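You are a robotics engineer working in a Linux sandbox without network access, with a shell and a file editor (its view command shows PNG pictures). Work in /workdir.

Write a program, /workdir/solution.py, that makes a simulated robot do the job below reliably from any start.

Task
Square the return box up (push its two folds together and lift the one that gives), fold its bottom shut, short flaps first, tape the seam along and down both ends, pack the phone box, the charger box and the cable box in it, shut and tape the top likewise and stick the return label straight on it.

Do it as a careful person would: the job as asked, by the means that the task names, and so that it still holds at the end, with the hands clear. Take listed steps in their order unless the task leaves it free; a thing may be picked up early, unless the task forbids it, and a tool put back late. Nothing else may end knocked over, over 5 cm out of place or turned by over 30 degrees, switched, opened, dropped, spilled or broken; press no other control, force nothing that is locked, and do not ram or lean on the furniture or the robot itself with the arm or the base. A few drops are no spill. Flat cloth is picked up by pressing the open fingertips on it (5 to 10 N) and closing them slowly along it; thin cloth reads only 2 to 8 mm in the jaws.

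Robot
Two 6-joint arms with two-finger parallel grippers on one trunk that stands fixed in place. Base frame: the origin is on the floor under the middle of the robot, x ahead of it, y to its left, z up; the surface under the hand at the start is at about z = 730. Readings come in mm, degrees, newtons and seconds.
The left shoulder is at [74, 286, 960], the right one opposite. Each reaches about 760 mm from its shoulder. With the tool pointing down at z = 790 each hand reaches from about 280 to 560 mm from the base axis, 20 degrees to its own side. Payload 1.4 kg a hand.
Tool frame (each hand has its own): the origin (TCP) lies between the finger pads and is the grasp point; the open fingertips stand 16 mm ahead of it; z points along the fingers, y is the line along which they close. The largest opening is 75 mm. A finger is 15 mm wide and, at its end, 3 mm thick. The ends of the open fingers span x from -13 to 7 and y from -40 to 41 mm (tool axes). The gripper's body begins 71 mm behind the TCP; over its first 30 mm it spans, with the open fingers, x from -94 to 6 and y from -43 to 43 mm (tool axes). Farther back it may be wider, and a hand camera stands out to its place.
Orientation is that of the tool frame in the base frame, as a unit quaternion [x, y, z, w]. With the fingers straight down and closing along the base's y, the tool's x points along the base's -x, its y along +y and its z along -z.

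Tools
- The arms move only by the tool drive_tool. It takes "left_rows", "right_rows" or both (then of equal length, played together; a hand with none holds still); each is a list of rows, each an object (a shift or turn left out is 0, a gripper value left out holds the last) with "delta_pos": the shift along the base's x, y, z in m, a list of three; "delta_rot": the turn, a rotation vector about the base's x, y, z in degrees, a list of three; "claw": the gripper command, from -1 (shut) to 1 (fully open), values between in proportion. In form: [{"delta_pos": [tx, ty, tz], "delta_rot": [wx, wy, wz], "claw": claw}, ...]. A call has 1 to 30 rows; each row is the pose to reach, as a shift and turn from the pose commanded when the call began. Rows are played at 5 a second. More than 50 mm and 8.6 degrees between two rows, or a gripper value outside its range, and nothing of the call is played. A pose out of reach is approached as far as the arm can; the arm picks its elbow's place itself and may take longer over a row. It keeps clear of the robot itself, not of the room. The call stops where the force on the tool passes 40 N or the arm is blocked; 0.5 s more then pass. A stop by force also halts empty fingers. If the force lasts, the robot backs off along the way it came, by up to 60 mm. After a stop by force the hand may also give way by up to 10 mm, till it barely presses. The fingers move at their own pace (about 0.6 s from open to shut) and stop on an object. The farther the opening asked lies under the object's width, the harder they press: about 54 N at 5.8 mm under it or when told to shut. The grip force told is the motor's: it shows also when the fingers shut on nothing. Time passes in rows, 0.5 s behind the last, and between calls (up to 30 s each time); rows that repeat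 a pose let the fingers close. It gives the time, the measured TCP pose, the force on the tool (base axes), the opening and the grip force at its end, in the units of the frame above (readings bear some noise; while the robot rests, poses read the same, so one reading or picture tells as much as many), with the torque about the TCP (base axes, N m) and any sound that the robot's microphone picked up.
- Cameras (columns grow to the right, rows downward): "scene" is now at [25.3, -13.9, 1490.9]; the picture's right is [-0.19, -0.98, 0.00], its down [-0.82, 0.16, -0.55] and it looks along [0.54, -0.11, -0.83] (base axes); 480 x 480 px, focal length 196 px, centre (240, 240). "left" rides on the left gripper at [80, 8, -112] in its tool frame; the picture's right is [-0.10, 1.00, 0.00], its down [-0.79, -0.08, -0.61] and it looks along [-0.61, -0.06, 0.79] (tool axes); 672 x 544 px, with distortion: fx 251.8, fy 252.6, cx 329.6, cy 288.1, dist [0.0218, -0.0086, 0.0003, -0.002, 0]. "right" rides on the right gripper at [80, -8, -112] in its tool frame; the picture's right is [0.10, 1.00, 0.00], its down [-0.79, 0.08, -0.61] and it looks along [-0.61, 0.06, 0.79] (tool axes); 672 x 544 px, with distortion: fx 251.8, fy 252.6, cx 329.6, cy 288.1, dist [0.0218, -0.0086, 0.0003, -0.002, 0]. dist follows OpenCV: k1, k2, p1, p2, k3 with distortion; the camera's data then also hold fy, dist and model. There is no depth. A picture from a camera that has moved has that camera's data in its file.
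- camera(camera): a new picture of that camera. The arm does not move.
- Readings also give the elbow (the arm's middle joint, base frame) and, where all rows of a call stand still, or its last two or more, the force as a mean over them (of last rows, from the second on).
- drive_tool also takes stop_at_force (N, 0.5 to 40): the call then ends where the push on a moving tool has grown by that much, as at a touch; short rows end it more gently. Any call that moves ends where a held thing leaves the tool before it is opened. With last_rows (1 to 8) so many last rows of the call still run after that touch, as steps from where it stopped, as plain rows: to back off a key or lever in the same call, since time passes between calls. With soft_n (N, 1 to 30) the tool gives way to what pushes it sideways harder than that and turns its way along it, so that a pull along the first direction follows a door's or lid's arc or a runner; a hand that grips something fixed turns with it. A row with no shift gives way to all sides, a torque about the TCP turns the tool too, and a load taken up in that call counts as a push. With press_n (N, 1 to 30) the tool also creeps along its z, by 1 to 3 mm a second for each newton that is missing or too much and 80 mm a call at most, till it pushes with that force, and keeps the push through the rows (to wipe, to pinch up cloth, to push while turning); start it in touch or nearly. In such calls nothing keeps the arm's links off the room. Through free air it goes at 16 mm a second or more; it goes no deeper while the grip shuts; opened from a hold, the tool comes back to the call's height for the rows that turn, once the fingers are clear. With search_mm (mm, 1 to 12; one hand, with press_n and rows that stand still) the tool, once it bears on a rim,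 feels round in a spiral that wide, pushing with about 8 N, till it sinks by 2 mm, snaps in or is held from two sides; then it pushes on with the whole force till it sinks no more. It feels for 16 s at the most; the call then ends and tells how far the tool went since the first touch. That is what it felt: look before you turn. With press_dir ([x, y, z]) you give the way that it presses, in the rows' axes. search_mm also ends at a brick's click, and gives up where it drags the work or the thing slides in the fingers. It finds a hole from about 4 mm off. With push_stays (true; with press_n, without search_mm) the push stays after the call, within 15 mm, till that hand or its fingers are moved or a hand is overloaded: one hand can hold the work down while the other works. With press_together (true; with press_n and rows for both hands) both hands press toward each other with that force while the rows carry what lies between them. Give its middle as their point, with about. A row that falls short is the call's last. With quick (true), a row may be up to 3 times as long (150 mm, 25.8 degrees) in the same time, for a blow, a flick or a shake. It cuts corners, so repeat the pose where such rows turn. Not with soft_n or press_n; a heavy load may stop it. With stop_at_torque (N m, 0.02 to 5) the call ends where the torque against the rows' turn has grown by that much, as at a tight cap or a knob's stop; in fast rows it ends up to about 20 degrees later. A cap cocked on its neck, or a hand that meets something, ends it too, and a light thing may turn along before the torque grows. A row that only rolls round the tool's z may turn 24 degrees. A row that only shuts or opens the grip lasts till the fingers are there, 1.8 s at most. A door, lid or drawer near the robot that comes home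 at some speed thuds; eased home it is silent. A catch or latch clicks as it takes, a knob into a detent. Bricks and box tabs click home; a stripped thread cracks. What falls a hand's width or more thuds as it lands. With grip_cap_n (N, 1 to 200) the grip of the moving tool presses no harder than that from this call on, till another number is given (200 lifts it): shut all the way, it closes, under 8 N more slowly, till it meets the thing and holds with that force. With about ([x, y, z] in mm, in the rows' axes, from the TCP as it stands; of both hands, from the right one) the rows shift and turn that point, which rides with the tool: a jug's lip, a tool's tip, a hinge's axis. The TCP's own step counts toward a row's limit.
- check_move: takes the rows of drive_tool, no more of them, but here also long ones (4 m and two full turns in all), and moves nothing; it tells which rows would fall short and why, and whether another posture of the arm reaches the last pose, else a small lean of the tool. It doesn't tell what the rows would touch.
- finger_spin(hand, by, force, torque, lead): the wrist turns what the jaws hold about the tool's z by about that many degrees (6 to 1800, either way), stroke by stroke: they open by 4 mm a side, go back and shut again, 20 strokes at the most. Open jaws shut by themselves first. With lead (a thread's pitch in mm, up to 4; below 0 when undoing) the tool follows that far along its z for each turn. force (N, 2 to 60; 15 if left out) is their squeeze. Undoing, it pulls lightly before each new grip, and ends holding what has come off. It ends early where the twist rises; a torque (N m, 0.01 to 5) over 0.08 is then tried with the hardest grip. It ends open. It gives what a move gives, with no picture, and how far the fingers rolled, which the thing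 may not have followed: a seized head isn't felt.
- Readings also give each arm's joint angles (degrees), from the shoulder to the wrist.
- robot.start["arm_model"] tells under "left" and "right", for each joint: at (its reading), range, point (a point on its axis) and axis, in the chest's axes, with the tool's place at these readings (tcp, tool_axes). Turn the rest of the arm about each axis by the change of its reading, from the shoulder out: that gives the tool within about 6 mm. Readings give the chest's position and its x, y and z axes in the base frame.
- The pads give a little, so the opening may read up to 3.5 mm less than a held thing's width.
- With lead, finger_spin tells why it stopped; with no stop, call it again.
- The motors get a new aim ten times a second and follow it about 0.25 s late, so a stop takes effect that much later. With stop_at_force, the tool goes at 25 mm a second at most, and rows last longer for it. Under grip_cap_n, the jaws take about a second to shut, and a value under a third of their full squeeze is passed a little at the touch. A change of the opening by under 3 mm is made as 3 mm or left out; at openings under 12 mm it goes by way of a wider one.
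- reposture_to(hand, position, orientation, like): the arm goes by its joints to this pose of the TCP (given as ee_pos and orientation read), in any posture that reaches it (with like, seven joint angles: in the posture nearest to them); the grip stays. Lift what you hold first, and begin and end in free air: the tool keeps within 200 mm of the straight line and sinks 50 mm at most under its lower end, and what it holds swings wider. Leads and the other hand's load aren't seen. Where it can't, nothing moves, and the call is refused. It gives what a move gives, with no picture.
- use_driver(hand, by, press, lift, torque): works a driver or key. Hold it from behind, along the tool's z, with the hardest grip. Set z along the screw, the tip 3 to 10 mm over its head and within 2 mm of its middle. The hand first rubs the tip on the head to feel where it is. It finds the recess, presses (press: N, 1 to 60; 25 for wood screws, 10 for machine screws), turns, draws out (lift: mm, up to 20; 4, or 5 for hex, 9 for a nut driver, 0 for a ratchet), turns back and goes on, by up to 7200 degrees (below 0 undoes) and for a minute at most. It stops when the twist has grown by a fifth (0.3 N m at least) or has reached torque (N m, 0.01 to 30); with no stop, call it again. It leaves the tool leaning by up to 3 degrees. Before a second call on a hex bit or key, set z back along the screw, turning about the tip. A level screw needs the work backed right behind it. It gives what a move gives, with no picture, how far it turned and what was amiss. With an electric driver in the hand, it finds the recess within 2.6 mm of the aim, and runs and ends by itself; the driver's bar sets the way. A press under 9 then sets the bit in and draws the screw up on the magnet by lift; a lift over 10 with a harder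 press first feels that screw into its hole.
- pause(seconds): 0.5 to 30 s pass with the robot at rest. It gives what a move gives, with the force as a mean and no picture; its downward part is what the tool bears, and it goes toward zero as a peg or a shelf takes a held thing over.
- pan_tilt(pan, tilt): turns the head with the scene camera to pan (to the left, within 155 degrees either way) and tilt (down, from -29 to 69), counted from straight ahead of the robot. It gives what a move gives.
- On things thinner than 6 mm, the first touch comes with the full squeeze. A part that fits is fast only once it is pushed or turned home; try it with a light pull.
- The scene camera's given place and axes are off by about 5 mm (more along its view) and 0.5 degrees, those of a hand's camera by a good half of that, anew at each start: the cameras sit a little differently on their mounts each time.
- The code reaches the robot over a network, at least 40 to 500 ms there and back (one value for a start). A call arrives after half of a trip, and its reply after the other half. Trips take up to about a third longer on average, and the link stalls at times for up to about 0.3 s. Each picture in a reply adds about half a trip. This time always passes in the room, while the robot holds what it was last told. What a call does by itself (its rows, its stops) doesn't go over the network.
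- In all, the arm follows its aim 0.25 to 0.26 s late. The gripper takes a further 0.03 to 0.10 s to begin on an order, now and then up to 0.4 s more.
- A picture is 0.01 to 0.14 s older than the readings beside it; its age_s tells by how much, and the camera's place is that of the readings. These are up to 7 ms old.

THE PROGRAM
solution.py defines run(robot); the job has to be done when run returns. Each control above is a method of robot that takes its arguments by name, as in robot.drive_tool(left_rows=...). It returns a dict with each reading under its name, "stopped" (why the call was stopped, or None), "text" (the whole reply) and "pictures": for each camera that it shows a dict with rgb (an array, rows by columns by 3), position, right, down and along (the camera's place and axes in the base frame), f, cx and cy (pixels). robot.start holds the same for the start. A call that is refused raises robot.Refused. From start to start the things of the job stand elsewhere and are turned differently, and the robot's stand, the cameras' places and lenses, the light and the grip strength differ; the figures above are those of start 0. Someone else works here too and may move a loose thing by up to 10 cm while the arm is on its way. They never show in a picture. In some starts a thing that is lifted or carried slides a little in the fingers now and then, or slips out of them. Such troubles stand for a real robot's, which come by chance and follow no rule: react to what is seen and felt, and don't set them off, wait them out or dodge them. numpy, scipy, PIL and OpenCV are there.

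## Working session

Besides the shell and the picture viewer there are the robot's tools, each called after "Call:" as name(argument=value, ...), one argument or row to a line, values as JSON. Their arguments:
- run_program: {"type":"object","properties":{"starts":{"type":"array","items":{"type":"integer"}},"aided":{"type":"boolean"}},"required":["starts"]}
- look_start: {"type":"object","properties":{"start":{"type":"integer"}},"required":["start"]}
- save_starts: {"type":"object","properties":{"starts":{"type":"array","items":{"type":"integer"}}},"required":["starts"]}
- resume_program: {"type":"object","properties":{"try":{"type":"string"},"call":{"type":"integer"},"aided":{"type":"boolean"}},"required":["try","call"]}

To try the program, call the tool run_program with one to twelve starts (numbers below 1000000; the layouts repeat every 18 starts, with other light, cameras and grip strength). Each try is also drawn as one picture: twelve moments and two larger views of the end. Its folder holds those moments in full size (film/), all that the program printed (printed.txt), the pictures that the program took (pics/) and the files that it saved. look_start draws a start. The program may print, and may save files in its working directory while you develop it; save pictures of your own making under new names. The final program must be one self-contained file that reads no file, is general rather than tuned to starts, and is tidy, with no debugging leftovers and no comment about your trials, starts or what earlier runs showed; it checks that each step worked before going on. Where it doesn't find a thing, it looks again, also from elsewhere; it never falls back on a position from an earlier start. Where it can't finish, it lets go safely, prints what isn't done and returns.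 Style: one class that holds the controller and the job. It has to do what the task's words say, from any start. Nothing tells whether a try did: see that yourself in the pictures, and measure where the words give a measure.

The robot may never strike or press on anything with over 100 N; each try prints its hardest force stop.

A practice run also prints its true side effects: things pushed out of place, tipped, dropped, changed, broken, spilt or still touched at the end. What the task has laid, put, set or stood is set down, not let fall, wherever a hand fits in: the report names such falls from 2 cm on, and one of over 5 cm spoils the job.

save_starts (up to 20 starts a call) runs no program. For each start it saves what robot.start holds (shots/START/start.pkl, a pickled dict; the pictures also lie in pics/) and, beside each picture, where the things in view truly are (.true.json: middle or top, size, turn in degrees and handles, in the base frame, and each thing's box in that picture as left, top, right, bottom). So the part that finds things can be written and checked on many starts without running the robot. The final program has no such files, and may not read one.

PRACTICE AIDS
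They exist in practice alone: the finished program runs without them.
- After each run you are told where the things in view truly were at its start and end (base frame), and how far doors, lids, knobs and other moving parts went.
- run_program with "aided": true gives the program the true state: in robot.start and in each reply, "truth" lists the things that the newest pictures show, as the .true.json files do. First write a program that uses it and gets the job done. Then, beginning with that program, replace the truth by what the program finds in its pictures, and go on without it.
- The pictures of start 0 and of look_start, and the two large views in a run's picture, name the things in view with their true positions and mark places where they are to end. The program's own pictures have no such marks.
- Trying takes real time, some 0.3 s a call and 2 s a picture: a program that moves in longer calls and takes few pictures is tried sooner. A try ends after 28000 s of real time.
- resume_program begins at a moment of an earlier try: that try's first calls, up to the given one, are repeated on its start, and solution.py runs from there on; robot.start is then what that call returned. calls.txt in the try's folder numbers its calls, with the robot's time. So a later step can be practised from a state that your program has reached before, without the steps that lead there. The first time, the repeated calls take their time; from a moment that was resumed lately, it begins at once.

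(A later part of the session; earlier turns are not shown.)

```bash
cd /workdir/dev; ls -la; wc -l *.py; cat ctl2.py
```

```text
total 268
drwxr-xr-x 2 agent agent  4096 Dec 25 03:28 .
drwxr-xr-x 8 agent agent  4096 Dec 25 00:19 ..
-rw-r--r-- 1 agent agent  3262 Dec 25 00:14 base.py
-rw-r--r-- 1 agent agent  2088 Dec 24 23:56 camlib.py
-rw-r--r-- 1 agent agent  2507 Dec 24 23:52 ctl0.py
-rw-r--r-- 1 agent agent  6204 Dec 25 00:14 ctl1.py
-rw-r--r-- 1 agent agent  9866 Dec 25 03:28 ctl2.py
-rw-r--r-- 1 agent agent  3414 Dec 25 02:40 dry.py
-rw-r--r-- 1 agent agent  1311 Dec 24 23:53 e1.py
-rw-r--r-- 1 agent agent   586 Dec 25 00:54 e10.py
-rw-r--r-- 1 agent agent   270 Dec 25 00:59 e11.py
-rw-r--r-- 1 agent agent  1209 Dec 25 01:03 e12.py
-rw-r--r-- 1 agent agent   223 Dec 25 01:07 e13.py
-rw-r--r-- 1 agent agent   582 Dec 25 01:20 e14.py
-rw-r--r-- 1 agent agent   402 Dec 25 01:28 e15.py
-rw-r--r-- 1 agent agent   622 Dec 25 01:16 e16.py
-rw-r--r-- 1 agent agent   197 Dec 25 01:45 e17.py
-rw-r--r-- 1 agent agent   416 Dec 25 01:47 e18.py
-rw-r--r-- 1 agent agent  1073 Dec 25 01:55 e19.py
-rw-r--r-- 1 agent agent  1305 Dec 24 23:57 e2.py
-rw-r--r-- 1 agent agent   405 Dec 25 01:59 e20.py
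-rw-r--r-- 1 agent agent  1588 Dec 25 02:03 e21.py
-rw-r--r-- 1 agent agent   932 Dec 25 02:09 e22.py
-rw-r--r-- 1 agent agent  1303 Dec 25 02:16 e23.py
-rw-r--r-- 1 agent agent  1319 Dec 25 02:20 e24.py
-rw-r--r-- 1 agent agent   916 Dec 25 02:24 e25.py
-rw-r--r-- 1 agent agent   730 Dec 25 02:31 e26.py
-rw-r--r-- 1 agent agent   745 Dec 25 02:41 e27.py
-rw-r--r-- 1 agent agent   468 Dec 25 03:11 e28.py
-rw-r--r-- 1 agent agent  1565 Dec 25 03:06 e29.py
-rw-r--r-- 1 agent agent  2257 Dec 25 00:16 e3.py
-rw-r--r-- 1 agent agent  1464 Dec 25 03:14 e30.py
-rw-r--r-- 1 agent agent   779 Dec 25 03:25 e31.py
-rw-r--r-- 1 agent agent   470 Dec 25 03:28 e32.py
-rw-r--r-- 1 agent agent  3151 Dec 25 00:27 e4.py
-rw-r--r-- 1 agent agent  1168 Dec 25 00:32 e5.py
-rw-r--r-- 1 agent agent  1637 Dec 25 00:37 e6.py
-rw-r--r-- 1 agent agent  3231 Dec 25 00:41 e7.py
-rw-r--r-- 1 agent agent  1779 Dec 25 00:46 e8.py
-rw-r--r-- 1 agent agent   188 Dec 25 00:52 e9.py
-rw-r--r-- 1 agent agent  4484 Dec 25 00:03 edgefit.py
-rw-r--r-- 1 agent agent  1778 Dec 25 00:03 errmodel.py
-rw-r--r-- 1 agent agent  2700 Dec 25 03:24 ev.py
-rw-r--r-- 1 agent agent  1664 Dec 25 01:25 geo.py
-rw-r--r-- 1 agent agent   978 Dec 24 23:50 kin.py
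-rw-r--r-- 1 agent agent  2213 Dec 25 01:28 lay.py
-rw-r--r-- 1 agent agent   779 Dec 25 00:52 lg.py
-rw-r--r-- 1 agent agent 22885 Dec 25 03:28 lib.py
-rwxr-xr-x 1 agent agent  1155 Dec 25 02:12 lv.py
-rwxr-xr-x 1 agent agent    96 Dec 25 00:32 mk
-rwxr-xr-x 1 agent agent   157 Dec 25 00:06 pr.sh
-rw-r--r-- 1 agent agent  1211 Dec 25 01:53 t1.py
-rw-r--r-- 1 agent agent   648 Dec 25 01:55 t2.py
-rw-r--r-- 1 agent agent  1423 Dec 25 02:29 t3.py
-rw-r--r-- 1 agent agent  1509 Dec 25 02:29 t4.py
-rw-r--r-- 1 agent agent  1369 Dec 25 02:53 t5.py
-rw-r--r-- 1 agent agent   779 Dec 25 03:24 t6.py
-rwxr-xr-x 1 agent agent   900 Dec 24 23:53 v.py
   105 base.py
    37 camlib.py
    57 ctl0.py
   143 ctl1.py
   227 ctl2.py
    58 dry.py
    28 e1.py
    13 e10.py
    10 e11.py
    27 e12.py
     8 e13.py
    15 e14.py
    13 e15.py
    14 e16.py
     8 e17.py
    11 e18.py
    30 e19.py
    33 e2.py
    11 e20.py
    34 e21.py
    25 e22.py
    26 e23.py
    26 e24.py
    21 e25.py
    15 e26.py
    21 e27.py
    14 e28.py
    31 e29.py
    59 e3.py
    26 e30.py
    26 e31.py
    17 e32.py
    80 e4.py
    25 e5.py
    37 e6.py
    82 e7.py
    31 e8.py
     9 e9.py
    81 edgefit.py
    36 errmodel.py
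    45 ev.py
    31 geo.py
    22 kin.py
    29 lay.py
    16 lg.py
   468 lib.py
    26 lv.py
    22 t1.py
    17 t2.py
    28 t3.py
    30 t4.py
    25 t5.py
    14 t6.py
    23 v.py
  2366 total

import pickle
OFFS = {7: {"left": [-0.86, 0.79, -2.13, 2.96, -1.07, -1.13], "right": [-0.38, -0.22, -0.5, 0.79, -0.41, -0.2]},
        6: {"left": [0.98, 1.17, -1.16, 1.09, 2.32, 0.89], "right": [-0.71, 1.89, -2.24, 3.15, 0.55, 0.77]}}
TIP = np.array([-3.0, 0, 16])


def fk(h, q):
    return fk_points(h, q)[4:]


def blend(a, b, t):
    return a[0] + (b[0] - a[0]) * t, Rot.from_rotvec(np.radians(rotvec(b[1] @ a[1].T)) * t).as_matrix() @ a[1]


def at(p, R, point=TIP):
    return np.asarray(p, float) - R @ point, R


def dirn(az, el=0.0):
    az, el = np.radians([az, el])
    return np.array([np.cos(az) * np.cos(el), np.sin(az) * np.cos(el), np.sin(el)])


class Ctl:
    def __init__(self, robot, start=7, resume=None):
        self.robot = robot
        self.now = robot.start
        self.off = {h: np.array(OFFS[start][h]) for h in HANDS}
        self.T = {}
        self.log = []
        self.mem = {}
        self.calls = 0
        self.bias = {h: np.zeros(6) for h in HANDS}
        self.loads = {h: [] for h in HANDS}
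        self.had = {h: [] for h in HANDS}
        self.marks = {}
        if resume:
            self.__dict__.update(pickle.load(open("/workdir/runs/%s/marks.pkl" % resume[0], "rb"))[resume[1]])
            if type(robot).__name__ == "Fake":
                robot.fake(self)
        else:
            self.cmd = {h: (self.read(h)[0], DOWN) for h in HANDS}
            self.aim = {h: self.pose(h) for h in HANDS}
            self.note(robot.start)

    def mark(self, name):
        import copy
        self.marks[name] = copy.deepcopy({k: getattr(self, k) for k in ("now", "T", "mem", "calls", "bias", "loads", "had", "cmd", "aim")})
        print("MARK", name, "call", self.calls)

    def dump(self):
        pickle.dump(self.log, open("log.pkl", "wb"))
        pickle.dump(self.marks, open("marks.pkl", "wb"))

    def defl(self, h, q, p, R, loads):
        return np.degrees(sum((torque(h, q, p + R @ a, np.asarray(F, float)) for a, F in loads), np.zeros(6)) / STIFF)

    def settle(self, h, n=2, gain=1.0):
        for _ in range(n):
            self.bias[h] = self.bias[h] + gain * (ik(h, *self.aim[h]) - ik(h, *self.pose(h)))
            self.play({h: [self.aim[h] + (None,)] * 2})

    def note(self, r):
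        for t in r.get("truth", []):
            self.T[t["name"].replace("return box ", "")] = t

    def read(self, h):
        return np.array(self.now[h + "_ee_pos"], float), Rot.from_quat(self.now[h + "_orientation"]).as_matrix()

    def pose(self, h):
        return fk(h, ik(h, *self.read(h)) + self.off[h])

    def force(self, h):
        return np.array(self.now[h + "_contact_force"], float)

    def felt(self, h, point=TIP):
        """force on the point, from the joints' give"""
        q = ik(h, *self.read(h)); p, R = self.read(h)
        dq = np.radians(q - ik(h, *self.cmd[h]))
        J = np.array([torque(h, q, p + R @ point, e) for e in np.eye(3)]).T
        w = 1 / np.array([.5, .7, .7, .07, .07, .07])
        return np.linalg.lstsq(J * w[:, None], dq * STIFF * w, rcond=None)[0]

    def play(self, paths, **kw):
        n = max(len(v) for v in paths.values())
        paths = {h: v + [v[-1]] * (n - len(v)) for h, v in paths.items()}
        conv = {}
        for h, v in paths.items():
            conv[h] = []
            for k, row in enumerate(v):
                p, R, c = row[:3]
                q = ik(h, p, R)
                if q is None or margin(h, p, R) < -1:
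                    raise RuntimeError("out of reach %s %s %s" % (h, p, q))
                t = min(1.0, (k + 1) / min(n, 4))
                d = self.defl(h, q, p, R, row[3]) if len(row) > 3 else t * self.defl(h, q, p, R, self.loads[h]) + (1 - t) * self.defl(h, q, p, R, self.had[h])
                conv[h].append(fk(h, q - self.off[h] + self.bias[h] - d) + (c,))
            if len(v[-1]) > 3:
                self.loads[h] = v[-1][3]
            self.had[h] = list(self.loads[h])
        fine = {h: [] for h in conv}
        for k in range(n):
            prev = {h: v[k - 1] if k else self.cmd[h] for h, v in conv.items()}
            m = int(max(max(np.linalg.norm(v[k][0] - prev[h][0]) / 48, np.linalg.norm(rotvec(v[k][1] @ prev[h][1].T)) / 8.3) for h, v in conv.items())) + 1
            for h, v in conv.items():
                fine[h] += [blend(prev[h], v[k], (j + 1) / m) + (v[k][2],) for j in range(m)]
        for i in range(0, len(fine[h]), 30):
            args = {}
            for h, v in fine.items():
                p0, R0 = self.cmd[h]
                rows = []
                for p, R, c in v[i:i + 30]:
                    row = {"delta_pos": ((p - p0) / 1000).tolist(), "delta_rot": rotvec(R @ R0.T).tolist()}
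                    if c is not None:
                        row["claw"] = float(c)
                    rows.append(row)
                args[h + "_rows"] = rows
            self.now = self.robot.drive_tool(**args, **kw)
            self.calls += 1
            for h, v in fine.items():
                self.cmd[h] = v[i:i + 30][-1][:2]
            self.log.append(({h: ik(h, *self.cmd[h]) for h in HANDS}, {k: v for k, v in self.now.items() if k not in ("pictures", "truth")}))
            extra = [l for l in self.now["text"].split("\n") if l.split(":")[0] not in self.now]
            if extra:
                print("TEXT", extra)
            for k in self.now:
                if "sound" in k or "heard" in k:
                    print(k, self.now[k])
            if self.now["stopped"]:
                raise RuntimeError("STOPPED " + self.now["stopped"])
                for h in paths:
                    self.cmd[h] = self.read(h)
                    self.aim[h] = self.pose(h)
                return False
        for h in paths:
            self.aim[h] = paths[h][-1][:2]
            if np.linalg.norm(self.read(h)[0] - self.cmd[h][0]) > 22 and np.linalg.norm(self.force(h)) < 4 and not self.loads[h]:
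                raise RuntimeError("fell short %s at %s wanted %s" % (h, self.read(h)[0], self.cmd[h][0]))
        return True

    def line(self, start, p, R=None, claw=None, step=40.0, turn=7.0, n=1, about=np.zeros(3)):
        p0, R0 = start[:2]
        p = np.asarray(p, float)
        R = R0 if R is None else R
        w = rotvec(R @ R0.T)
        n = max(n, int(np.ceil(max(np.linalg.norm(p - p0) / step, np.linalg.norm(w) / turn))))
        a0, a1 = p0 + R0 @ about, p + R @ about
        out = []
        for k in range(1, n + 1):
            Rk = Rot.from_rotvec(np.radians(w) * k / n).as_matrix() @ R0
            out.append((a0 + (a1 - a0) * k / n - Rk @ about, Rk, claw))
        return out

    def arc(self, h, start, p, R, claw=None, step=42.0):
        q0, q1 = ik(h, *start[:2]), ik(h, p, R)
        if q1 is None:
            raise RuntimeError("out of reach %s %s" % (h, p))
        n = 1
        while True:
            P = [fk(h, q0 + (q1 - q0) * k / n) for k in range(n + 1)]
            if all(np.linalg.norm(a[0] - b[0]) < step and np.linalg.norm(rotvec(a[1] @ b[1].T)) < 7.5 for a, b in zip(P, P[1:])):
                return [x + (claw,) for x in P[1:]]
            n += 1

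    def go(self, h, p, R=None, claw=None, step=40.0, turn=7.0, n=1, about=np.zeros(3), **kw):
        return self.play({h: self.line(self.aim[h], p, R, claw, step, turn, n, about)}, **kw)

    def by(self, h, d, **kw):
        return self.go(h, self.aim[h][0] + d, **kw)

    def both(self, L, R, claw=None, step=40.0, turn=7.0, n=1, about=np.zeros(3), **kw):
        n = max(len(self.line(self.aim[h], *t, step=step, turn=turn, n=n)) for h, t in zip(HANDS, (L, R)))
        return self.play({h: self.line(self.aim[h], *t, claw, step, turn, n, about) for h, t in zip(HANDS, (L, R))}, **kw)

    def swing(self, h, p, R, claw=None, step=42.0):
        return self.play({h: self.arc(h, self.aim[h], np.asarray(p, float), R, claw, step)})

    def grip(self, h, claw, n=4, **kw):
        return self.play({h: [self.aim[h] + (claw,)] * n}, **kw)

    def show(self, tag, hands=HANDS, point=TIP):
        for h in hands:
            p, R = self.pose(h)
            a = self.aim[h]
            print(tag, h[0], (p + R @ point).round(0), "err", (p + R @ point - a[0] - a[1] @ point).round(0), "F", self.felt(h, point).round(1), "w", self.now[h + "_gripper_width"])

    def look_pose(self, h, cam, target, up=Z, off=20):
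        R = frame(np.array(target, float) - cam, -np.asarray(up, float)) @ rot(Y, off)
        return np.array(cam, float) - R @ [80, 8 if h == "left" else -8, -112], R

    def snap(self, name):
        r = self.robot.camera(camera=name)
        self.calls += 1
        self.note(r)
        return r

    def state(self, tag="", cam="scene"):
        old, self.T = self.T, {}
        self.snap(cam)
        g = lambda n: "%s" % int(self.T[n]["now"]) if n in self.T else "?"
        b = self.T.get("inside", {})
        f = self.T.get("return box", {})
        print(tag, "#%d" % self.calls, "in", b.get("top"), b.get("yaw"), "front", f.get("centre"), f.get("yaw"), f.get("tilt"), "walls", g("left wall"), g("back wall"), g("right wall"),
              "bot lrfb", *[g(s + " bottom flap") for s in ("left", "right", "front", "back")], "top", *[g(s + " top flap") for s in ("left", "right", "front", "back")])
        self.T = {**old, **self.T}

    def park(self, h):
        s = 1 if h == "left" else -1
        p = np.array([300, 380 * s, 1000.0])
        self.swing(h, p, radial(h, p, 170))

    def best(self, h, p, z, xs):
        """the roll with the most room"""
        return max((frame(z, x) for x in xs), key=lambda R: margin(h, *at(p, R)))


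def run(robot):
    c = Ctl(robot, START, RESUME)
    try:
        go(c, robot)
    except RuntimeError as e:
        if type(robot).__name__ == "Fake": raise
        import traceback
        print("ERR", e, [f.lineno for f in traceback.extract_tb(e.__traceback__)])
    finally:
        c.dump()
```

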